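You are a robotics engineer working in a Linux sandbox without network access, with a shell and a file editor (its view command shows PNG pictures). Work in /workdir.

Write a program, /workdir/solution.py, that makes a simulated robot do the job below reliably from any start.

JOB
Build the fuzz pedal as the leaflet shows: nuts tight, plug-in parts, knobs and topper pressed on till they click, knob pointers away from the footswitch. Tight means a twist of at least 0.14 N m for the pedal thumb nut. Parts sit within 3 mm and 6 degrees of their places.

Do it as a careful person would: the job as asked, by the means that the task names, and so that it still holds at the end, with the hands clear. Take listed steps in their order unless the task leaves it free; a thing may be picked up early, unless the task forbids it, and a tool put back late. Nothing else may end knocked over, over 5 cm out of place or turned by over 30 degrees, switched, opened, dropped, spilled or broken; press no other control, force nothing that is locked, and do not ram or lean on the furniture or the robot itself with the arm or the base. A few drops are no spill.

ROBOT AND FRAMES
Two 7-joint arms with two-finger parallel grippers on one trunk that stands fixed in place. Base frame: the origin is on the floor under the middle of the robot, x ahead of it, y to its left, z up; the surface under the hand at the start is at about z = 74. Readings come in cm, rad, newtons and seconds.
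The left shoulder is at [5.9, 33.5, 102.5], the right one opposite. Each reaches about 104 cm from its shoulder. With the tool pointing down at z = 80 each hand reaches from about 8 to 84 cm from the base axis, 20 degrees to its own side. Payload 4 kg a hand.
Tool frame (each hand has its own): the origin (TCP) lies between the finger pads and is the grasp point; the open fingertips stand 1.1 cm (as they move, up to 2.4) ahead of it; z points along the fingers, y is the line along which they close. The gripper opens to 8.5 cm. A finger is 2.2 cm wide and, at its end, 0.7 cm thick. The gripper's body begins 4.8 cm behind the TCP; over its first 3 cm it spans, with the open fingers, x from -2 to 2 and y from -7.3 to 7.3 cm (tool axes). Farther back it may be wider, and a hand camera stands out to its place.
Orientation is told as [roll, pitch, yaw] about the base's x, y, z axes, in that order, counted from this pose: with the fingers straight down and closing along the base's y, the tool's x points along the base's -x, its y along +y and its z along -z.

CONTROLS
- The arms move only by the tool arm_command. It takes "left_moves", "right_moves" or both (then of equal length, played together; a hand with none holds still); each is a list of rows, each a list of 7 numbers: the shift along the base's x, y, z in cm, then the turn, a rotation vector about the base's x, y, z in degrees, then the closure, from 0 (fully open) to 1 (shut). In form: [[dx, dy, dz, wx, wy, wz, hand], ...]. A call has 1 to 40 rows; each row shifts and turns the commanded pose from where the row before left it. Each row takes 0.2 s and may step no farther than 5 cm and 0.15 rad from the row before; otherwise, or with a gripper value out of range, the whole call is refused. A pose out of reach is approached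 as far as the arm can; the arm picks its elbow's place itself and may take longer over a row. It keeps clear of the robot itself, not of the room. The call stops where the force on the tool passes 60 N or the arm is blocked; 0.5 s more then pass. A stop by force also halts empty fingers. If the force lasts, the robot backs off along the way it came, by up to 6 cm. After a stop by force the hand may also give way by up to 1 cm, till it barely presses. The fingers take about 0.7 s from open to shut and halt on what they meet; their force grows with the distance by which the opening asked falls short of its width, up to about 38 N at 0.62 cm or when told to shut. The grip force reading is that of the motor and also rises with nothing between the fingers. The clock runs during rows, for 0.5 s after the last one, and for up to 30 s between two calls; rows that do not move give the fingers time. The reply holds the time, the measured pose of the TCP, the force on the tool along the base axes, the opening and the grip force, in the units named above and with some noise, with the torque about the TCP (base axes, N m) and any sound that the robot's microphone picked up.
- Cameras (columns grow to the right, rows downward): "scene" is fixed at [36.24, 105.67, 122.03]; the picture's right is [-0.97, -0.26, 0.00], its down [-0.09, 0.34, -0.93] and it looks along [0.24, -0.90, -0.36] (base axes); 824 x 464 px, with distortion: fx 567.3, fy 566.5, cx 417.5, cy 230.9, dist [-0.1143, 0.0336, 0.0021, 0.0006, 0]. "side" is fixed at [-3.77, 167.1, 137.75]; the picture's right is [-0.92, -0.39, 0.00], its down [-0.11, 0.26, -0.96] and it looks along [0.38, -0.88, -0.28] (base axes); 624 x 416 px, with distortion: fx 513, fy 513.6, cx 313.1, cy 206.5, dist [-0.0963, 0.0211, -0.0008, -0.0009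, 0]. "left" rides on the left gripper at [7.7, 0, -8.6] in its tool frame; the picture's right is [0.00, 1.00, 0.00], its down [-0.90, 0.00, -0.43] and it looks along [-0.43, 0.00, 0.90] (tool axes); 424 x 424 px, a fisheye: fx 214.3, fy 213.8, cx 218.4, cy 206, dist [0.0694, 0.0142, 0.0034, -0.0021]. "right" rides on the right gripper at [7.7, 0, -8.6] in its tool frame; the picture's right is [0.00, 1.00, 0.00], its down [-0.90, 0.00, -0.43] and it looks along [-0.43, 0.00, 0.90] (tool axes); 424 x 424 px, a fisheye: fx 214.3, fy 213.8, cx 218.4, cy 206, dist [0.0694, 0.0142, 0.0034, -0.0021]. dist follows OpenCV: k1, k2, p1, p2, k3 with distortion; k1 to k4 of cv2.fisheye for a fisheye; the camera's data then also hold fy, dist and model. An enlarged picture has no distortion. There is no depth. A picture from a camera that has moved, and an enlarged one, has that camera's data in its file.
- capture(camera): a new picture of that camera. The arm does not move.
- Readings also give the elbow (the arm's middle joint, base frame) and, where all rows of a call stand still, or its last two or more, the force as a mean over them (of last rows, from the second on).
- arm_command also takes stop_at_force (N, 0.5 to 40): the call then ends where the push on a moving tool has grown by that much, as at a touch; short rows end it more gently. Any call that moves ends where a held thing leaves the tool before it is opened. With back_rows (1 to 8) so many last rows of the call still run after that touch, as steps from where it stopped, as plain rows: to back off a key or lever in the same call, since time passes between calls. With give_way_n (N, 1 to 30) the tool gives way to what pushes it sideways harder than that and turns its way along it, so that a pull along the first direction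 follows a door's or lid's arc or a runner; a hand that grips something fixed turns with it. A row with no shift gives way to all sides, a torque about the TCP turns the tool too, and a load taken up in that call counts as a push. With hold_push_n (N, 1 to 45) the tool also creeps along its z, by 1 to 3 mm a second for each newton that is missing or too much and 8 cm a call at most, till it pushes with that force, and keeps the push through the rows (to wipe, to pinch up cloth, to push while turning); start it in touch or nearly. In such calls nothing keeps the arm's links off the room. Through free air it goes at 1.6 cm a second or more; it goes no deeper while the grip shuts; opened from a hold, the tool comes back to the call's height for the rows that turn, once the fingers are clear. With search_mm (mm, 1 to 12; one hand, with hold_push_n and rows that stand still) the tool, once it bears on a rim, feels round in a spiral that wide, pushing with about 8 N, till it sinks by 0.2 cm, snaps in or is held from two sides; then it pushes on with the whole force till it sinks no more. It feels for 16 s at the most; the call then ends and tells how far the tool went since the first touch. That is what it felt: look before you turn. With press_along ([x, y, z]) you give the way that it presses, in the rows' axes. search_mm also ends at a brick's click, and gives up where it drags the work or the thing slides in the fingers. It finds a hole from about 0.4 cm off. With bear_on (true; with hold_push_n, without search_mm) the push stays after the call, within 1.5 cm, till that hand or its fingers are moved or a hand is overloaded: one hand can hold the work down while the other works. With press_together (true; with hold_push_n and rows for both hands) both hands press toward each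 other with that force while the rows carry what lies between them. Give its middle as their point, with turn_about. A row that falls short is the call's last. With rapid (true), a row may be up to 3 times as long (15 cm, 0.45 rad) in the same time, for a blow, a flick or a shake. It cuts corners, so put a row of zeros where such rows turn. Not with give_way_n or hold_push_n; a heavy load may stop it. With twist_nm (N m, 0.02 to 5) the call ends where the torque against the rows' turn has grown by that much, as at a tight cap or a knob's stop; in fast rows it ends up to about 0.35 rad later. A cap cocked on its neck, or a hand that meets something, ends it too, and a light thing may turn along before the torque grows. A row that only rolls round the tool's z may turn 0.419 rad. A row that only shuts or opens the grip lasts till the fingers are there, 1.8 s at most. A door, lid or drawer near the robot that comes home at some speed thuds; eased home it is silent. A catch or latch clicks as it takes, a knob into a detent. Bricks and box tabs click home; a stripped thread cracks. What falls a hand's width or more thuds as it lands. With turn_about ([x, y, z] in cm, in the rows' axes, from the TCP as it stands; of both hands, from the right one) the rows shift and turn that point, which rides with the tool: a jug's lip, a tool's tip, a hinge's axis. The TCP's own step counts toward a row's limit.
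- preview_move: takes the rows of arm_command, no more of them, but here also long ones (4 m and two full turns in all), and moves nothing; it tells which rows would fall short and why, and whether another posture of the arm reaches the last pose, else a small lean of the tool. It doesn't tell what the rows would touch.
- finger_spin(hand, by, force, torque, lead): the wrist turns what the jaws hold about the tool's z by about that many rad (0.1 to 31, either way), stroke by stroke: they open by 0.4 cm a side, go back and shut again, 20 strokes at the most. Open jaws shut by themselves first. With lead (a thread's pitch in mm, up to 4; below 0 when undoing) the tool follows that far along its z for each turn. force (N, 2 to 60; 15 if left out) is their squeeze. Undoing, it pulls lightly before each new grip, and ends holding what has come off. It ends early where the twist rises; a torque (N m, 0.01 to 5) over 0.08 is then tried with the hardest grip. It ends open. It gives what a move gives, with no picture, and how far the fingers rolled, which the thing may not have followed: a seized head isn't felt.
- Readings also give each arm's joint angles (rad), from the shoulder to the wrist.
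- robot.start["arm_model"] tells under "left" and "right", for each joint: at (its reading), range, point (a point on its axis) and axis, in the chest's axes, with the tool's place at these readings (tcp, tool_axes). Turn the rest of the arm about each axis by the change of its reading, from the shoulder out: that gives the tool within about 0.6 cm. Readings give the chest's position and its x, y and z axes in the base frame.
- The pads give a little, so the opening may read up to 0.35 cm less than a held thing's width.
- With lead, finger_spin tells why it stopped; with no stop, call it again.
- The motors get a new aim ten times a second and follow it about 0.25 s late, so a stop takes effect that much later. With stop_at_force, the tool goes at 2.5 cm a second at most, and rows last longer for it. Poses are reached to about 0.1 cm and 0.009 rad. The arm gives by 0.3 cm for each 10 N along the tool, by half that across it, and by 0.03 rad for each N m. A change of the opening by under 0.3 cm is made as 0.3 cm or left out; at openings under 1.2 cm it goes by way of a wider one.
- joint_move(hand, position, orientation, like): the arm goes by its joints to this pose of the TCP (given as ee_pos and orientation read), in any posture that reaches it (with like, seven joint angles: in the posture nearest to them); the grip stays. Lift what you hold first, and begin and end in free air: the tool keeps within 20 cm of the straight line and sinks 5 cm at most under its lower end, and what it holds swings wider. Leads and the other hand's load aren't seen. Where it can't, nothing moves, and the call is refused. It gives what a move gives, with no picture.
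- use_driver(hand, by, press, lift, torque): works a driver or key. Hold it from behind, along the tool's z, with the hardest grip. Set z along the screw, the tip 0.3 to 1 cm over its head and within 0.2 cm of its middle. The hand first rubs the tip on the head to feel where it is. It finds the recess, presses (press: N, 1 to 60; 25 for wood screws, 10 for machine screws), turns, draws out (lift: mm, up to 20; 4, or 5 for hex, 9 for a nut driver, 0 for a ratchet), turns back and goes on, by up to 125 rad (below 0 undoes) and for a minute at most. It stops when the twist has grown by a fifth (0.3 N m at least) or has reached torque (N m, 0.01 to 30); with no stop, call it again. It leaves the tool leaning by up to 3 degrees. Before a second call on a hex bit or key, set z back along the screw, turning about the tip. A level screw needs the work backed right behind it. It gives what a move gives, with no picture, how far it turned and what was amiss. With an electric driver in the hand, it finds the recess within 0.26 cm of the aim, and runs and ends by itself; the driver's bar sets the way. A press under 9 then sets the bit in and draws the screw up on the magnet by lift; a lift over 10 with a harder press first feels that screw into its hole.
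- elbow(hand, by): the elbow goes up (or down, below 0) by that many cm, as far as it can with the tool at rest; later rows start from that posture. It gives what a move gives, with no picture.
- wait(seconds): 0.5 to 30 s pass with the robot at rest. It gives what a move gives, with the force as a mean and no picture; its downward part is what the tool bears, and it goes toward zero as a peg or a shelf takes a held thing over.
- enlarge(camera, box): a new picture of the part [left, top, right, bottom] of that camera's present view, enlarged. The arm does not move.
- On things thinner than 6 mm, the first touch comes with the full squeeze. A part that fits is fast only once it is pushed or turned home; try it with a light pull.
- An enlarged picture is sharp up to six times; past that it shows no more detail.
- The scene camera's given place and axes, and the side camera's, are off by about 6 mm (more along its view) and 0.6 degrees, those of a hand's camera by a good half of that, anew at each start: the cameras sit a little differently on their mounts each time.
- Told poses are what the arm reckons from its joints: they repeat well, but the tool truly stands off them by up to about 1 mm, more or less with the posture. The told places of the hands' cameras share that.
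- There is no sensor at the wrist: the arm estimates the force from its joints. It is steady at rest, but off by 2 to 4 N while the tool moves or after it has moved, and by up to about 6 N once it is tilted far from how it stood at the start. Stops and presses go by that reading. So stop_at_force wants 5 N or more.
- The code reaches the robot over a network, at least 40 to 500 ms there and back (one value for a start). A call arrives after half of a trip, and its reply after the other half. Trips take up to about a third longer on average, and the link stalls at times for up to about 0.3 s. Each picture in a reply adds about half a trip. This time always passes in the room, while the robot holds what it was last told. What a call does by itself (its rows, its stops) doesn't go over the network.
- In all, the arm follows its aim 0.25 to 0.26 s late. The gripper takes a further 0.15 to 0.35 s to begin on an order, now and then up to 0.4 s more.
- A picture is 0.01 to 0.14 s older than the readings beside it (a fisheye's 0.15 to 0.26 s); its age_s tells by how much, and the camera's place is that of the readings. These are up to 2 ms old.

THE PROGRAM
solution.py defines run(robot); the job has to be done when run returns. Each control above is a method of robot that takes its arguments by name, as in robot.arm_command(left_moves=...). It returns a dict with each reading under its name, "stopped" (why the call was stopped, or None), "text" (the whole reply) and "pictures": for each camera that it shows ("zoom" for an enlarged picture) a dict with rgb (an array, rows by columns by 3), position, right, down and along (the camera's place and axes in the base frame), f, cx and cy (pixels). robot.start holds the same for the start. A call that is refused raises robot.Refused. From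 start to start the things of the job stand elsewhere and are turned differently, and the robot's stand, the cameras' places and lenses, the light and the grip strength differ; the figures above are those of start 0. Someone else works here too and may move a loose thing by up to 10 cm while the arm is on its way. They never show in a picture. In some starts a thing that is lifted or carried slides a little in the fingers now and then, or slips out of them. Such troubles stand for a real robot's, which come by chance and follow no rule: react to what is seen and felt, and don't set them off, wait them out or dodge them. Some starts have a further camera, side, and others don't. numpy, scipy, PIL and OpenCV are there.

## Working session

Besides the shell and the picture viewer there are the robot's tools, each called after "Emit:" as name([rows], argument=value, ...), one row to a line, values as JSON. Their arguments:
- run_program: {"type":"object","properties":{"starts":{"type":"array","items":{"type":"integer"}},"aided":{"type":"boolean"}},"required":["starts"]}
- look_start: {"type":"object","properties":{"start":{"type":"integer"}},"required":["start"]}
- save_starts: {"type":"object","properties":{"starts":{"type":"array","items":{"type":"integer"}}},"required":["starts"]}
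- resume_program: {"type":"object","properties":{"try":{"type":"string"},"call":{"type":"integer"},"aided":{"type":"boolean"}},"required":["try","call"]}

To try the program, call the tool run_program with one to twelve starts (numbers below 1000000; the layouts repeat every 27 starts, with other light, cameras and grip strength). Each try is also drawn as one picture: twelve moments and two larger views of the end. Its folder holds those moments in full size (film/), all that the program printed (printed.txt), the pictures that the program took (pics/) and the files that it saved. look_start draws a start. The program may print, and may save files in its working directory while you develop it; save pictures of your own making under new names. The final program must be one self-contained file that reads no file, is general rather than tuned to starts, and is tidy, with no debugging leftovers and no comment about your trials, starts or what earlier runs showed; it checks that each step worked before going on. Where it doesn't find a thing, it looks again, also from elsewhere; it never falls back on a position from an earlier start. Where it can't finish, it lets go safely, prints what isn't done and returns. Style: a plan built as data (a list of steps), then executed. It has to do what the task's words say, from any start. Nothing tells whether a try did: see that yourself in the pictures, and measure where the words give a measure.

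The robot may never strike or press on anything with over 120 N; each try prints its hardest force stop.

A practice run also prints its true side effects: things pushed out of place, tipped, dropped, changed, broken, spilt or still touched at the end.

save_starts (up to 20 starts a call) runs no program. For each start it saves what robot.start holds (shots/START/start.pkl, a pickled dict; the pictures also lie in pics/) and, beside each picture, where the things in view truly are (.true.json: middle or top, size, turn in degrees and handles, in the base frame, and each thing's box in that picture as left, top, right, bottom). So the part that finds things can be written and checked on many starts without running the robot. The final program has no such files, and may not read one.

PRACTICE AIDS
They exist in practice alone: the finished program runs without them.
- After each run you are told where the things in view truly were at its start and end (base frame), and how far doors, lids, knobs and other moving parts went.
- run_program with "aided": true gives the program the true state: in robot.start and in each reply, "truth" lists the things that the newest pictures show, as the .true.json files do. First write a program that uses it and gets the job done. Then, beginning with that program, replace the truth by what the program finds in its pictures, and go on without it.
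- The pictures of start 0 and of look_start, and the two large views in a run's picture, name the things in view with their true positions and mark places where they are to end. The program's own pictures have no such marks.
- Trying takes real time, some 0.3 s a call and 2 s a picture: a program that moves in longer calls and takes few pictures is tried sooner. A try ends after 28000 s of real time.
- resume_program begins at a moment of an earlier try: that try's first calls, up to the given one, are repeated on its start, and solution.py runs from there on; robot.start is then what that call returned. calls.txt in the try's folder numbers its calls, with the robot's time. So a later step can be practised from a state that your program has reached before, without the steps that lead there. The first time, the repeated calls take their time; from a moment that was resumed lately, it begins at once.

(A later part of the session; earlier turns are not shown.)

```bash
cd /workdir && cat src/p50_grasps.py
```

```text
# ---------------------------------------------------------------------------- how to hold a part

AZIMUTHS = np.arange(24) * 15 * DEG
TILTS = np.arange(-55, 56, 5) * DEG
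STEEPEST = 58 * DEG
CLEARANCE = 0.08
HOVER = 4.0

# Where the middle of a grip may lie on the pad: across it, and inward from its tip.
ON_PAD = np.array(list(itertools.product(np.arange(-6, 7) * 0.15, np.arange(-4, 8) * 0.15)))

# For round parts: the width, and the stretch of the axis along which the pads touch.
BARRELS = {SPACER: (1.4, -0.6, 0.6), NUT: (2.07, -0.3, 0.6), TRANSISTOR: (0.95, -0.5, 0.57), TOPPER: (2.45, -0.6, 0.6),
           **{knob: (2.12, -0.9, 0.88) for knob in KNOBS}}


@dataclass(eq=False)
class Grip:
    """A way to pinch a part, in its own axes: the patch is where the pads may touch, around the middle."""
    middle: np.ndarray
    jaw: np.ndarray
    width: float
    patch: np.ndarray
    size: float
    cost: float = 0.0


def flat_grip(middle, jaw, width, first, second, cost=0.0):
    """A grip on two flat faces that reach as far as the vectors first and second."""
    steps = np.linspace(-0.9, 0.9, 9)
    patch = np.array([a * first + b * second for a in steps for b in steps])
    size = 2.4 * np.sqrt(np.linalg.norm(first) * np.linalg.norm(second))
    return Grip(np.array(middle, float), jaw, width, patch, size, cost)


def grips(kind, T):
    """The ways to pinch a part that lies in the pose T."""
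    if kind.round:
        width, low, high = BARRELS[kind]
        line, upward = np.linspace(low - high, high - low, 21)[:, None] / 2 * Z, T[2, :3]
        if abs(upward[2]) > 0.995:
            jaws = [unit(flat(heading(azimuth) @ T[:3, :3])) for azimuth in AZIMUTHS[:12]]
        else:
            jaws = [rot(roll * DEG * Z) @ unit(np.cross(Z, upward)) for roll in (0, -15, 15, -30, 30)]
        found = [Grip((low + high) / 2 * Z, jaw, width, line, high - low) for jaw in jaws]
        ends = np.concatenate([kind.shape.skin] + PRONGS.get(kind, []))[:, 2]
        return found + [flat_grip((ends.max() + ends.min()) / 2 * Z, Z, np.ptp(ends), 0.3 * width * X, 0.3 * width * Y, 1.0)]
    if kind is MODULE:
        return [flat_grip(0 * Z, Y, 2.2, 0.6 * X, 0.65 * Z), flat_grip(0 * Z, X, 1.2, 1.1 * Y, 0.65 * Z),
                flat_grip(-0.25 * Z, Z, 1.8, 0.8 * Y, 0.2 * X, 1.0)]
    if kind is BATTERY:
        return [flat_grip(0 * Z, Y, 4.8, 1.3 * X, 0.85 * Z), flat_grip(0 * Z, X, 2.6, 1.3 * Y, 0.85 * Z),
                flat_grip(0 * Z, Z, 1.7, 1.3 * Y, 1.3 * X)]
    if kind is BOARD:
        return [flat_grip((*FOOTSWITCH, BOARD_TOP + 0.9), Y, 1.8, 0.9 * X, 0.9 * Z)]
    if kind is FRAME:
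        return [flat_grip((x, y, 3.2), Y, 0.25, 1.0 * X, 0.8 * Z, abs(x) / 8) for x in (-4, -3, 0, 3, 4) for y in (-6.375, 6.375)]
    return [flat_grip((0.5, 0, FACE_TOP + 2.05), rot(roll * DEG * Y) @ X, 0.7, 0.9 * Y, rot(roll * DEG * Y) @ (0.8 * Z), abs(roll) / 40)
            for roll in (0, -10, 10, -20, 20, -30, 30)]


def pad_places(width):
    return np.stack([ON_PAD[:, 0], 0 * ON_PAD[:, 0], tip_of(width) - ON_PAD[:, 1]], 1)


def looseness(grip, held_axes):
    """For each place on the pad, a cost for how little of the grip's patch the pad covers."""
    patch = grip.patch @ held_axes.T
    inside = np.minimum(PAD_HALF - 0.1 - abs(patch[:, 0] + ON_PAD[:, :1]), ON_PAD[:, 1:] - patch[:, 2])
    share = np.clip(inside / 0.3, 0, 1).mean(1)
    covered = grip.size * (share if np.ptp(grip.patch[:, :2]) == 0 else np.sqrt(share))
    cost = 8 * np.maximum(0, 1 - covered / min(grip.size, 2.4)) ** 2 + 0.5 * ON_PAD[:, 0] ** 2 + grip.cost
    return np.where(covered > 0.25, cost, np.inf)


@cache
def gripper_points(width, opening):
    """Points on the fingers as they shut from opening to width, and points on the rest of the gripper."""
    boxes, reach = gripper_boxes(opening), tip_of(width) - tip_of(opening)
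    tips = [boxes[k].skin(0.3) + reach * Z for k in (7, 8, 12, 13)]
    rest = [box.skin(1.1 if box.ends[0, 2] > -14 else 2.5) for k, box in enumerate(boxes) if k not in (7, 8, 12, 13)]
    return np.concatenate(tips), np.concatenate(rest)


@dataclass
class Move:
    """A part's way from one pose to another in one grasp; held is its pose in the tool's frame."""
    cost: float
    hand: Hand
    grip: Grip
    held: np.ndarray
    opening: float
    target: np.ndarray


class Planner:
    """Chooses the hand, the grasp and, if one grasp will not do, a place to set the part down in between."""

    def __init__(self, bench, thing, obstacles=None):
        self.bench, self.thing, self.kind = bench, thing, thing.kind
        if obstacles is None:
            obstacles = [t for t in bench.things if t is not thing] + (self.bulk_of(thing) if self.kind in PLATES else [])
        self.chart = bench.heights(obstacles)
        self.charts = [cv2.dilate(self.chart, disc(margin)).ravel() for margin in (0.1, 0.3, 0.8)]
        self.sites = {}

    @staticmethod
    def bulk_of(thing):
        """A big part as an obstacle to the fingers that take it; they may reach under the face plate's handle."""
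        solids = [s for s in thing.kind.shape.solid if thing.kind is not FACE or not isinstance(s, Box) or s.ends[0, 2] < FACE_TOP]
        return [Thing(Kind("bulk", Shape(bulk=solids), ()), thing.pose)]

    def room(self, points, axes, origins, chart):
        """For each origin of the tool, how far the lowest of the points stays over a chart."""
        points = points @ axes.T
        points = points[points[:, 2] < self.bench.table + 14 - origins[:, 2].min()]
        if not len(points):
            return np.full(len(origins), 9.0)
        index = (np.round(points[:, :2] / CELL).astype(np.int32) @ [EXTENT[1], 1])[:, None] + np.ravel_multi_index(cells(origins), EXTENT)
        return (points[:, 2:].astype(np.float32) - chart.take(index, mode="clip")).min(0) + origins[:, 2]

    def site(self, middle, axes, width, opening):
        """For each hand and place on the pad, the cost of having the tool there with the given axes."""
        key = (np.round(middle, 1).tobytes(), np.round(axes * 50).astype(int).tobytes(), width, opening)
        if key not in self.sites:
            self.sites[key] = None
            tool = pose(middle - axes @ [0, 0, tip_of(width)], axes)
            strains = np.array([max(hand.strain(shifted(tool, z * Z)) for z in (0, HOVER)) for hand in self.bench.rig.hands])
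            if strains.min() < np.inf:
                origins = middle - pad_places(width) @ axes.T
                tips, rest = gripper_points(width, opening)
                tight, wide = (self.room(tips, axes, origins, chart) for chart in self.charts[:2])
                body = np.repeat(self.room(rest, axes, origins[1::3], self.charts[2]), 3)
                cost = 1.5 * (wide < CLEARANCE) + 4 * np.maximum(0, 0.2 - tight) + np.maximum(0, 1.2 - body)
                cost = np.where((tight > CLEARANCE) & (body > 0.3), cost + (angle(axes[:, 2], -Z) / STEEPEST) ** 2, np.inf)
                if cost.min() < np.inf:
                    self.sites[key] = 1.5 * strains[:, None] + cost
        return self.sites[key]

    def picks(self, T):
        """The grasps of the part in the pose T: grip, the part's axes in the tool, opening, costs."""
        found = []
        for grip in grips(self.kind, T):
            for sign, tilt in itertools.product((1, -1), TILTS):
                jaw = sign * T[:3, :3] @ grip.jaw
                ahead = unit(jaw[2] * jaw - Z)
                axes = np.stack([np.cross(jaw, ahead), jaw, ahead], 1) @ rot(-tilt * Y)
                if abs(jaw[2]) > 0.55 or -axes[2, 2] < np.cos(STEEPEST):
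                    continue
                for spare, worry in ((1.0, 0.0), (0.6, 1.0)):
                    opening = max(grip.width + spare, 1.25)
                    costs = self.site(at(T, grip.middle), axes, grip.width, opening)
                    if costs is not None:
                        costs = costs + looseness(grip, axes.T @ T[:3, :3]) + worry + 3 * abs(jaw[2]) * (self.kind is not FACE)
                        if costs.min() < np.inf:
                            found.append((grip, axes.T @ T[:3, :3], opening, costs))
        return sorted(found, key=lambda pick: pick[3].min())

    def transfer(self, picks, targets, leaning=None):
        """The cheapest move that takes one of the picks to one of the target poses, or None.

        leaning gives the cost of the tool's axes at the target.
        """
        best, turns = None, np.array([T[:3, :3] for T in targets])
        for grip, held_axes, opening, pick_costs in picks:
            if best and pick_costs.min() >= best.cost:
                break
            tools = turns @ held_axes.T
            for k in np.flatnonzero((-tools[:, 2, 2] > np.cos(STEEPEST)) & (abs(tools[:, 2, 1]) < 0.55)):
                extra = leaning(tools[k]) if leaning else 0.0
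                if extra + pick_costs.min() >= (best.cost if best else np.inf):
                    continue
                costs = self.site(at(targets[k], grip.middle), tools[k], grip.width, max(grip.width + 0.6, 1.25))
                if costs is not None:
                    costs = costs + pick_costs + extra
                    hand, place = np.unravel_index(costs.argmin(), costs.shape)
                    if costs.min() < (best.cost if best else np.inf):
                        held = pose(pad_places(grip.width)[place] - held_axes @ grip.middle, held_axes)
                        best = Move(float(costs.min()), self.bench.rig.hands[hand], grip, held, opening, targets[k])
        return best

    def free_spots(self, keep_out=None):
        """For each hand, the handiest place on the mat with room around it."""
        blocked = abs(self.chart - self.bench.mat.place[2]) > 0.1
        room = cv2.distanceTransform((~blocked).astype(np.uint8), cv2.DIST_L2, 3) * CELL
        if keep_out is not None:
            room[keep_out] = 0
        places = np.argwhere(room[::5, ::5] > self.kind.shape.radius + 1.2) * 5
        points = np.column_stack([places * CELL + CORNER, np.full(len(places), self.bench.mat.place[2])])
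        spots = []
        for hand in self.bench.rig.hands if len(places) else []:
            distance = np.linalg.norm(flat(hand.shoulder) - points * [1, 1, 0], axis=1)
            worth = np.minimum(room[tuple(places.T)], 5.5) - 0.2 * abs(distance - 54) - 0.01 * np.linalg.norm(points - self.thing.place, axis=1)
            spots.append(points[worth.argmax()])
        return spots

    def resting(self, spot, upward):
        """The poses, one for each azimuth, of the part on a spot with the given direction of its own upward."""
        axes = rot(turn_between(upward, Z))
        height = 0.15 - (self.kind.shape.skin @ axes.T)[:, 2].min()
        return [pose(spot + height * Z, rot(azimuth * Z) @ axes) for azimuth in AZIMUTHS]

    def sides(self, picks):
        """The directions in the part that may point up when it is set down."""
        if not self.kind.round:
            return [X, -X] if self.kind is MODULE else [Z, -Z]
        across = [unit(np.cross(grip.jaw, Z)) * s for grip, *_ in picks[:1] for s in (1, -1) if abs(grip.jaw[2]) < 0.5]
        across += [unit(flat(self.thing.pose[2, :3]))] * bool(abs(self.thing.pose[2, 2]) < 0.95)
        lying = [unit(side - TAPER.get(self.kind, 0) * Z) for side in across]
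        return lying if self.kind is TRANSISTOR else [Z] + [-Z] * bool(self.kind.same) + lying

    def route(self, seats, leaning, keep_out=None):
        """The next move toward one of the seats, and whether it ends there."""
        picks = self.picks(self.thing.pose)
        direct = self.transfer(picks, seats, leaning) if self.thing.aligned and seats else None
        if direct and direct.cost < 6 or self.kind in PLATES:
            return direct, True
        best, best_cost = direct, direct.cost if direct else np.inf
        for spot in self.free_spots(keep_out):
            for upward in self.sides(picks):
                for T in self.resting(spot, upward):
                    move = self.transfer(picks, [T])
                    if move and 2 + 0.6 * move.cost < best_cost:
                        cost = 2 + 0.6 * move.cost + self.onward(T, spot, seats, leaning)
                        if cost < best_cost:
                            best, best_cost = move, cost
        return best, best is direct

    def onward(self, T, spot, seats, leaning):
        """Roughly what it costs to get the part from a pose between moves to its seat."""
        T = shifted(T, -0.15 * Z)
        upright = self.kind.round and abs(T[2, 2]) > 0.99
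        if not seats or upright and (self.kind not in KNOBS or not self.thing.aligned):
            return 1.0 if upright else 3.0
        picks = self.picks(T)
        move = self.transfer(picks, seats, leaning) if self.kind not in KNOBS or upright else None
        if move or upright:
            return move.cost if move else 20.0
        move = self.transfer(picks[:6], self.resting(spot, Z)) if self.kind not in PRONGS else None
        return 4 + 0.6 * move.cost if move else 30.0


def seat_poses(kind, T):
    """The poses in which a part counts as being in the pose T."""
    alike = [T] + [T @ pose(axes=rot(np.pi * axis)) for axis in kind.same]
    if kind.round and kind not in KNOBS:
        alike = [pose(A[:3, 3], rot(azimuth * Z) @ np.diag([1, 1, 1] if A[2, 2] > 0 else [1, -1, -1])) for A in alike for azimuth in AZIMUTHS]
    return alike


def in_good_view(axes):
    """The cost of the tool's axes at a seat: the camera should look down on it."""
    return 2 * max(0.0, 0.25 - axes[2, 0]) + 10 * max(0.0, -0.2 - axes[2, 0])


def straight_down(axes):
    return 0.0 if -axes[2, 2] > 0.9995 else np.inf
```

```bash
cd /workdir && cat src/p30_hands.py src/p40_bench.py
```

```text
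# ---------------------------------------------------------------------------- arms and cameras

TOOL_DOWN = np.diag([-1.0, 1.0, -1.0])
MOUNT = pose([7.69, 0, -8.59], np.stack([Y, unit([-0.9027, 0, -0.4303]), unit([-0.4303, 0, 0.9027])], 1))
UPPER_ARM, FOREARM, WRIST_TO_TCP = 42.1, 31.4, 31.0
FULL_STRETCH = 72.6
CARRY_LEVEL = 88.0


class Trouble(Exception):
    """A step did not go as it should."""


class OutOfReach(Trouble):
    """An arm cannot get where it would have to be."""


class Rig:
    """The robot and its latest readings."""

    def __init__(self, robot):
        self.robot, self.readings, self.sounds = robot, dict(robot.start), ""
        self.hands = [Hand(self, "left"), Hand(self, "right")]

    def call(self, control, **arguments):
        try:
            reply = getattr(self.robot, control)(**arguments)
        except self.robot.Refused as refusal:
            raise Trouble(f"{control} was refused: {refusal}") from None
        self.readings.update(reply)
        self.sounds += reply["text"].partition("heard:")[2].partition("\n")[0]
        return reply

    def heard(self, *sounds):
        return any(sound in self.sounds for sound in sounds)


class Hand:
    def __init__(self, rig, name):
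        self.rig, self.name = rig, name
        self.side = 1 if name == "left" else -1
        self.shoulder = np.add(rig.readings["arm_model"][name]["point"][1], rig.readings["chest position"])
        self.lens = rig.readings["pictures"][name]
        self.mount, self.aim, self.closure, self.load = MOUNT, self.pose, 0.0, None
        self.home = pose(self.shoulder + [40, 12 * self.side, -2], tool_axes(0, 10 * DEG))

    def reading(self, what):
        return np.array(self.rig.readings[f"{self.name}_{what}"], float)

    @property
    def pose(self):
        return pose(self.reading("ee_pos"), Rotation.from_euler("xyz", self.reading("orientation")).as_matrix() @ TOOL_DOWN)

    @property
    def opening(self):
        return float(self.reading("opening"))

    @property
    def burdened(self):
        return self.load is not None and self.load.kind in PLATES

    # The arm, taken with its elbow up.

    def forearm(self, position, pointing):
        """The forearm's axes (up, across, along) and the distance from shoulder to wrist."""
        span = position - WRIST_TO_TCP * pointing - self.shoulder
        stretch, out = np.linalg.norm(span), unit(span)
        dip = np.arccos(np.clip((FOREARM ** 2 + stretch ** 2 - UPPER_ARM ** 2) / (2 * FOREARM * stretch), -1, 1))
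        up = unit(Z - out[2] * out)
        along, up = np.cos(dip) * out - np.sin(dip) * up, np.sin(dip) * out + np.cos(dip) * up
        return np.stack([up, np.cross(along, up), along], 1), stretch

    def untwisted(self, position, pointing):
        axes = self.forearm(position, pointing)[0]
        return rot(turn_between(axes[:, 2], pointing)) @ axes

    def twist(self, T):
        """The tool's roll against the forearm: 0 with the camera on top."""
        return yaw_of(self.untwisted(T[:3, 3], T[:3, 2]).T @ T[:3, 0])

    def strain(self, T):
        """How near a pose is to the ends of the arm's range: 0 when easy, infinite when beyond."""
        axes, stretch = self.forearm(T[:3, 3], T[:3, 2])
        up, across, along = T[:3, 2] @ axes
        bend, twist = np.arccos(np.clip(along, -1, 1)), self.twist(T)
        last_joint = twist + np.arctan(across / (-up + 1e-9)) * min(1, bend / 0.5)
        excess = np.array([(stretch - 69) / (FULL_STRETCH - 69), (38 - stretch) / 8, (bend - 1.7) / 0.25,
                           (max(abs(twist), abs(last_joint)) - 2.0) / 0.75])
        if excess.max() > 1:
            return np.inf
        return float((np.maximum(excess, 0) ** 2).sum() + max(0, 1 - bend / 0.3) * 0.5)

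    def sweep(self, start, end, twist):
        """Poses from start to end, one a row, that never roll the wrist past its stop."""
        swing, target = turn_between(start[:3, 2], end[:3, 2]), self.twist(end)

        def between(s):
            position = start[:3, 3] + s * (end[:3, 3] - start[:3, 3])
            axes = self.untwisted(position, rot(s * swing) @ start[:3, 2])
            return pose(position, axes @ rot((twist + s * (target - twist)) * Z))

        count = max(1, int(np.ceil(max(gap(start, end) / 4.5, np.linalg.norm(swing) / 0.14))))
        while True:
            poses = [start] + [between((k + 1) / count) for k in range(count)]
            worst = max(swivel(a, b) for a, b in zip(poses, poses[1:])) / 0.145
            if worst <= 1:
                return poses[1:]
            count = max(count + 1, int(count * worst))

    def present_twist(self):
        joints = self.reading("joint angles")
        felt = joints[4] + self.side * joints[6] if self.side > 0 else -joints[4] - joints[6]
        twist = self.twist(self.aim)
        return twist + 2 * np.pi * round((felt - twist) / (2 * np.pi))

    def overhead(self, T):
        """The pose at carrying height above T, drawn in toward the shoulder if the arm is too short."""
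        T = shifted(T, max(0.0, CARRY_LEVEL + 2 * self.burdened - T[2, 3]) * Z)
        while self.forearm(T[:3, 3], T[:3, 2])[1] > FULL_STRETCH:
            T = shifted(T, 0.3 * unit(flat(self.shoulder + WRIST_TO_TCP * T[:3, 2] - T[:3, 3])))
        return T

    # Commands.

    def follow(self, poses, rest=0, **options):
        """Sends the tool through the poses and tells why it was stopped, if it was."""
        poses = list(poses) + [poses[-1] if poses else self.aim] * rest
        for first in range(0, len(poses), 40):
            rows, start = [], self.aim
            for before, T in zip([start] + poses[first:], poses[first:first + 40]):
                turn = rotvec(T[:3, :3] @ before[:3, :3].T) / DEG
                rows.append([*map(float, T[:3, 3] - before[:3, 3]), *map(float, turn), self.closure])
            reply = self.rig.call("arm_command", **{f"{self.name}_moves": rows}, **options)
            self.aim, stopped = T, reply["stopped"]
            if stopped and "row's line" in stopped or not stopped and "hold_push_n" in options:
                way = unit(options.get("press_along", T[:3, 3] - start[:3, 3]))
                self.aim = shifted(T, way * (way @ (self.pose[:3, 3] - T[:3, 3])))
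            elif stopped:
                self.aim = self.pose
            still = rest > 1 and not options and first + 40 >= len(poses)
            if gap(self.aim, self.pose) > (0.35 if still else 1.5) or swivel(self.aim, self.pose) > (0.025 if still else 0.1):
                self.aim = self.pose
            if stopped:
                return stopped
        return None

    def slide(self, T, step=2.5, rest=0, **options):
        """Goes straight to a pose nearby."""
        return self.follow(straight(self.aim, T, step), rest, **options)

    def travel(self, T, rest=3):
        """Goes up to carrying height, across and down to a pose, with the other hand out of the way."""
        for other in self.rig.hands:
            if other is not self and gap(other.aim, other.home) > 1:
                other.go_over(other.home)
        self.go_over(T, rest)

    def go_over(self, T, rest=0):
        start, end = self.overhead(self.aim), self.overhead(T)
        poses = straight(start, end, 2.5) if self.burdened else self.sweep(start, end, self.present_twist())
        if gap(self.aim, start) > 0.1:
            poses = straight(self.aim, start, 3.5) + [start] + poses
        if gap(end, T) > 0.1:
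            poses = poses + [end] + straight(end, T, 3)
        stopped = self.follow(poses, rest)
        if stopped:
            raise Trouble(f"the {self.name} hand was stopped on its way: {stopped}")

    def viewpoint(self, target, eye):
        """A tool pose that has the camera at eye, or as near it as the arm gets, and shows the target."""
        azimuth = yaw_of(eye - self.shoulder)
        for back in np.arange(0, 40, 1.5):
            place = eye - back * heading(azimuth)
            for tilt in np.array([15, 20, 25, 30, 35, 40]) * DEG:
                axes = tool_axes(azimuth, tilt)
                T = pose(place - axes @ self.mount[:3, 3], axes)
                if self.strain(T) < 0.7 and angle(target - place, T[:3, 2]) < 46 * DEG:
                    return T
        raise OutOfReach(f"the {self.name} hand cannot look at {np.round(target, 1)}")

    def set_opening(self, width, now=True):
        self.closure = float(np.clip(1 - width / FULL_OPENING, 0, 1))
        if now:
            self.follow([self.aim])

    def calibrate(self):
        """Finds how the camera really sits on its mount from where it sees the finger pads."""
        toward = unit(MOUNT[:3, 3])
        for shift in (0 * X, -12 * X, 10 * X - 12 * self.side * Y):
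            self.go_over(shifted(self.home, shift))
            views = []
            for width in (1.8, FULL_OPENING):
                self.set_opening(width)
                self.follow([], 2)
                tip, half = tip_of(self.opening), self.opening / 2 + 1
                view = self.look(at(self.pose, list(itertools.product((-1.1, 1.1), (-half, half), (tip, tip - 3.8)))), 0.5)
                view.camera, view.screens = MOUNT, []
                views.append(view)
            pads = [pad_marks(view.opening) for view in views]
            depths = [pose(d * toward) for d in np.arange(-1.4, 1.4, 0.08)]
            start = scan(views, pads, depths, lattice(1.1, 0, 0.04) @ rot(turn_between(Z, toward)).T, 0.05)[0][1]
            fits = [fit(views, pads, shifted(start, d * Z), 0.12, (0.5, 0.5, 0.5, 0.012, 0.012, 0.012), np.eye(4))
                    for d in np.arange(-0.6, 0.61, 0.15)]
            result = max(fits, key=lambda each: each.score)
            if result.score > 0.7:
                self.mount = inv(result.pose) @ MOUNT
                return
        raise Trouble(f"the {self.name} camera does not show the finger pads clearly")

    def look(self, points, margin=0.0):
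        """An enlarged picture of the given places."""
        tool = self.pose
        camera = tool @ self.mount
        p = at(inv(camera), np.atleast_2d(points))
        p = np.concatenate([p + margin * d for d in (X, -X, Y, -Y)])
        off_axis = np.maximum(np.hypot(p[:, 0], p[:, 1]), 1e-6)
        theta = np.arctan2(off_axis, p[:, 2])
        bent = theta * np.polyval([*self.lens["dist"][::-1], 1], theta ** 2)
        uv = p[:, :2] * (self.lens["f"] * bent / off_axis)[:, None] + [self.lens["cx"], self.lens["cy"]]
        size = len(self.lens["rgb"])
        half = np.clip(np.ptp(uv, axis=0).max() / 2, size / 12, size / 2.6)
        middle = np.clip((uv.min(0) + uv.max(0)) / 2, half, size - half)
        box = [round(float(v)) for v in (*(middle - half), *(middle + half))]
        picture = self.rig.call("enlarge", camera=self.name, box=box)["pictures"]["zoom"]
        return View(picture, camera, tool, self.opening)


def straight(start, end, step):
    shift, turn = end[:3, 3] - start[:3, 3], rotvec(end[:3, :3] @ start[:3, :3].T)
    count = max(1, int(np.ceil(max(np.linalg.norm(shift) / step, np.linalg.norm(turn) / 0.1))))
    return [pose(start[:3, 3] + s * shift, rot(s * turn) @ start[:3, :3]) for s in np.arange(1, count + 1) / count]


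def tool_axes(azimuth, tilt):
    """The tool leaning by tilt, its fingers pointing along azimuth, the camera on top."""
    return rot((azimuth + np.pi) * Z) @ rot(tilt * Y) @ TOOL_DOWN


# ---------------------------------------------------------------------------- what is where

TABLE_GUESS = 74.0
NEAR_TILES = [(59, 42), (80, 42), (80, 21), (59, 21), (59, 0), (80, 0), (59, -42), (80, -42), (80, -21), (59, -21)]
WIDER_SEARCH = [([], 0.5), ([(98, -35)], 0.5), ([], 0.2), ([(80, -60), (59, -60), (98, 35), (80, 60), (59, 60)], 0.2), ([], 0.1)]
KNOWN = 0.52


@dataclass(eq=False)
class Thing:
    """A part or fixture. aligned is false for a knob whose pointer has not been seen."""
    kind: Kind
    pose: np.ndarray
    aligned: bool = True

    @property
    def place(self):
        return self.pose[:3, 3]


class Bench:
    """Keeps track of the parts, the pedal and whatever else is in the way, and looks for them."""

    def __init__(self, rig):
        self.rig = rig
        self.mat = Thing(MAT, pose([0, 0, TABLE_GUESS + MAT_THICKNESS]))
        self.pedal, self.built, self.astray = None, [(BASE, np.eye(4))], True
        self.loose, self.fixtures, self.tiles, self.examined = [], [], [], []
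        self.clutter = np.zeros(EXTENT, np.float32)

    @property
    def in_pedal(self):
        return [] if self.pedal is None else [Thing(kind, self.pedal @ seat) for kind, seat in self.built]

    @property
    def things(self):
        return self.loose + self.fixtures + self.in_pedal

    @property
    def table(self):
        return self.mat.place[2] - MAT_THICKNESS

    def ground(self, place):
        """The height of the mat or the table at a place."""
        return self.table + MAT_THICKNESS * (abs(at(inv(self.mat.pose), place)[:2]) < MAT_HALF).all()

    def heights(self, things):
        """A map of how high the given things, the mat and the clutter stand on the bench."""
        chart = np.full(EXTENT, self.table, np.float32)
        solids = [at(thing.pose, corners) for thing in things + [self.mat]
                  for corners in thing.kind.shape.corners + PRONGS.get(thing.kind, [])]
        for corners in sorted(solids, key=lambda points: points[:, 2].max()):
            paint(chart, corners, float(corners[:, 2].max()))
        return np.maximum(chart, self.clutter + np.float32(self.table))

    # Pictures.

    def nearer_hand(self, place):
        return min(self.rig.hands, key=lambda hand: np.linalg.norm(hand.shoulder - place))

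    def picture(self, hand, points, margin, ignore=()):
        """An enlarged picture of some places that knows which things stand before them."""
        view, points = hand.look(points, margin), np.atleast_2d(points)
        probes = points if len(points) > 1 else points + lattice(margin, 0, margin / 3)
        if hand.load:
            view.screens.append((hand.load.kind.shape, view.tool @ hand.load.held))
        for thing in self.things:
            back = inv(thing.pose)
            if thing not in ignore and thing.kind not in ignore and thing.kind is not RESTS:
                if thing.kind.shape.hides(at(back, probes), at(back, view.eye), 0).any():
                    view.screens.append((thing.kind.shape, thing.pose))
        return view

    def pictures(self, hand, points, margin, eyes, ignore=()):
        """Pictures from several sides; the eyes are counted outward, leftward and upward from the places."""
        middle = np.atleast_2d(points).mean(0)
        outward = rot(yaw_of(middle - hand.shoulder) * Z)
        views = []
        for eye in eyes:
            hand.travel(hand.viewpoint(middle, middle + outward @ eye))
            views.append(self.picture(hand, points, margin, ignore))
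        return views

    # The whole bench.

    def photograph(self, middles):
        for middle in middles:
            place = np.array([*middle, self.mat.place[2] + 0.2])
            hand = self.rig.hands[0 if middle[1] >= 0 else 1]
            hand.travel(hand.viewpoint(place, place + [-2, 0, 32]))
            self.tiles.append(Tile(hand.look(place + lattice(12.5, 0, 12.5)), middle, place[2]))

    def survey(self):
        """Looks over the bench and finds the mat, the pedal and the big parts."""
        self.tiles, self.examined = [], []
        self.photograph(NEAR_TILES)
        self.read_survey()

    def read_survey(self):
        masks, views = colour_masks(mosaic(self.tiles)[0]), [tile.view for tile in self.tiles]
        first = self.pedal is None
        if first:
            self.mat.pose = find_mat(self.tiles, masks, self.mat.place[2]).pose
        about_mat = paint(np.zeros(EXTENT, np.uint8), at(self.mat.pose, lattice(1, 0, 1) * [19, 50, 0]), 1) > 0
        in_pedal = [kind for kind, _ in self.built if kind in PLATES]
        self.loose = [thing for thing in self.loose if thing.kind not in PLATES]
        for kind, (half, height) in PLATES.items():
            if kind in in_pedal[:-1] or kind is HOLDER and not first:
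                continue
            height = PLATES[BASE][1] if kind in in_pedal else height
            _, T = best_patch(masks[kind.colours[0]] & about_mat, half, np.arange(-90, 90, 5) * DEG, kind is FRAME)
            found = find_plate(views, kind, shifted(T, (self.mat.place[2] + height) * Z), either_way=True)
            if found.score < 0.4:
                continue
            if kind in in_pedal:
                self.pedal = level(found.pose) if first else nearest_alike(kind, level(found.pose), self.pedal)
                self.astray = False
            else:
                (self.fixtures if kind is HOLDER else self.loose).append(Thing(kind, found.pose))
            if first and kind in (BOARD, FACE):
                self.fixtures.append(Thing(RESTS, level(shifted(found.pose, (self.mat.place[2] - found.pose[2, 3]) * Z))))
        if self.astray:
            raise Trouble("the pedal is not to be seen")

    def strangers(self):
        """The map of what is neither mat nor table nor a known thing."""
        rgb, source = mosaic(self.tiles)
        masks = colour_masks(rgb)
        strange = (source >= 0) & ~(masks["wood"] | masks["gold"])
        for number, tile in enumerate(self.tiles):
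            strange[tile.window] &= ~(tile.cover(self.things, 0.6) & (source[tile.window] == number))
        strange = paint(strange.astype(np.uint8), at(self.mat.pose, lattice(1, 0, 1) * [16.5, 38.5, 0]), 0)
        strange[:cells(self.mat.place - (MAT_HALF[0] + 2) * X)[0]] = 0
        return strange

    def map_clutter(self):
        """Takes whatever is strange to rise steeply from its rim."""
        strange = cv2.morphologyEx(self.strangers(), cv2.MORPH_OPEN, disc(0.15))
        strange = ndimage.binary_fill_holes(cv2.morphologyEx(strange, cv2.MORPH_CLOSE, disc(0.5))).astype(np.uint8)
        depth = cv2.distanceTransform(strange, cv2.DIST_L2, 3) * CELL
        self.clutter = np.where(strange, 0.8 + 2.5 * depth, 0).astype(np.float32)

    def spots(self):
        """Places that may hold a small part, the likeliest first."""
        pieces, _ = ndimage.label(cv2.dilate(self.strangers(), disc(0.4)))
        long = [0] + [max(s.stop - s.start for s in box) * CELL > 7 for box in ndimage.find_objects(pieces)]
        sprawling = cv2.dilate(ndimage.binary_fill_holes(np.array(long, bool)[pieces]).astype(np.uint8), disc(0.6))
        ranked = []
        for tile in self.tiles:
            for strength, place in tile.spots(self.things):
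                beyond = np.linalg.norm(place - tile.middle) - min(np.linalg.norm(place - t.middle) for t in self.tiles)
                on_mat = at(inv(self.mat.pose), place)[:2]
                corner, off_table = np.linalg.norm(abs(on_mat) - MAT_HALF) < 1.3, on_mat[0] < -MAT_HALF[0] - 4.5
                doubt = (4 if sprawling[cells(place)] or off_table else 1.7 if corner else 1) * (1 + beyond / 15)
                ranked.append((strength / doubt, place, tile.view.eye))
        return sorted(ranked, key=lambda entry: -entry[0])

    # Small parts.

    def examine(self, place, kinds=SMALL_KINDS, hand=None):
        """Looks closely at a place from three sides and notes the small part that lies there, if any."""
        place = np.array([*place[:2], self.table + 1.3])
        eyes = [(-3, 7, 21), (-3, -7, 21), (6, 0, 21)]
        views = self.pictures(hand or self.nearer_hand(place), place, 2.8, eyes, ignore=SMALL_KINDS)
        fits = recognise(views, place, kinds)
        if not fits or fits[0][1].score < KNOWN:
            return None
        kind, result = fits[0]
        thing = Thing(kind, self.at_rest(views, kind, result.pose))
        if kind in KNOBS:
            turn = pointer_of(views, thing.pose)
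            thing.aligned = turn is not None and thing.pose[2, 2] > 0.95
            thing.pose = thing.pose @ pose(axes=rot((turn or 0) * Z))
        self.loose = [t for t in self.loose if t.kind in PLATES or gap(t.pose, thing.pose) > 0.9] + [thing]
        return thing

    def at_rest(self, views, kind, T):
        """Sets a fitted part square on the mat or the table if it is nearly so."""
        upward = T[2, :3]
        axis = int(abs(upward).argmax())
        ideal = np.sign(upward[axis]) * np.eye(3)[axis]
        if kind.round and abs(upward[2]) < 0.7:
            ideal = unit(unit(flat(upward)) - TAPER.get(kind, 0) * Z)
        if angle(upward, ideal) > (8 if kind.round else 5) * DEG:
            return T
        square = T @ pose(axes=rot(turn_between(ideal, upward)))
        lowest = at(square, kind.shape.skin)[:, 2].min()
        supports = [z for z in (self.table, self.table + MAT_THICKNESS) if abs(z - lowest) < 0.3]
        square = shifted(square, (supports[0] - lowest if supports else 0) * Z)
        return fit(views, kind.shape, square, 0.1, (0.3, 0.3, 0.001, 0.0001, 0.0001, 0.1)).pose

    def lacking(self, wanted, kinds=SMALL_KINDS):
        return [kind for kind in kinds if wanted.count(kind) > sum(thing.kind is kind for thing in self.loose)]

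    def search(self, wanted, least):
        """Examines the spots of at least the given strength till no wanted small part is lacking."""
        misses = 0
        for strength, place, eye in self.spots():
            if strength < least or misses == 8 or not self.lacking(wanted):
                break
            explained = any(t.kind.shape.hides(at(inv(t.pose), [place]), at(inv(t.pose), eye), 0.4)[0] for t in self.loose)
            if not explained and all(np.linalg.norm(place - other) > 1.5 for other in self.examined):
                try:
                    found = self.examine(place)
                except OutOfReach:
                    found = None
                if not found or np.linalg.norm(flat(found.place - place)) > 0.5:
                    self.examined.append(place)
                misses += not found
        return not self.lacking(wanted)

    def take_stock(self, wanted):
        """Finds all the parts that are still wanted, looking farther out if need be."""
        self.survey()
        for middles, least in WIDER_SEARCH:
            self.photograph(middles)
            if self.search(wanted, least):
                break
        self.map_clutter()


def nearest_alike(kind, T, reference):
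    """Of the poses in which a part looks the same as in T, the one turned least from the reference."""
    alike = [T] + [T @ pose(axes=rot(np.pi * axis)) for axis in kind.same]
    if kind.round and kind not in KNOBS:
        alike = [pose(A[:3, 3], rot(turn_between(reference[:3, 2], A[:3, 2])) @ reference[:3, :3]) for A in alike]
    return max(alike, key=lambda A: np.trace(A[:3, :3].T @ reference[:3, :3]))
```

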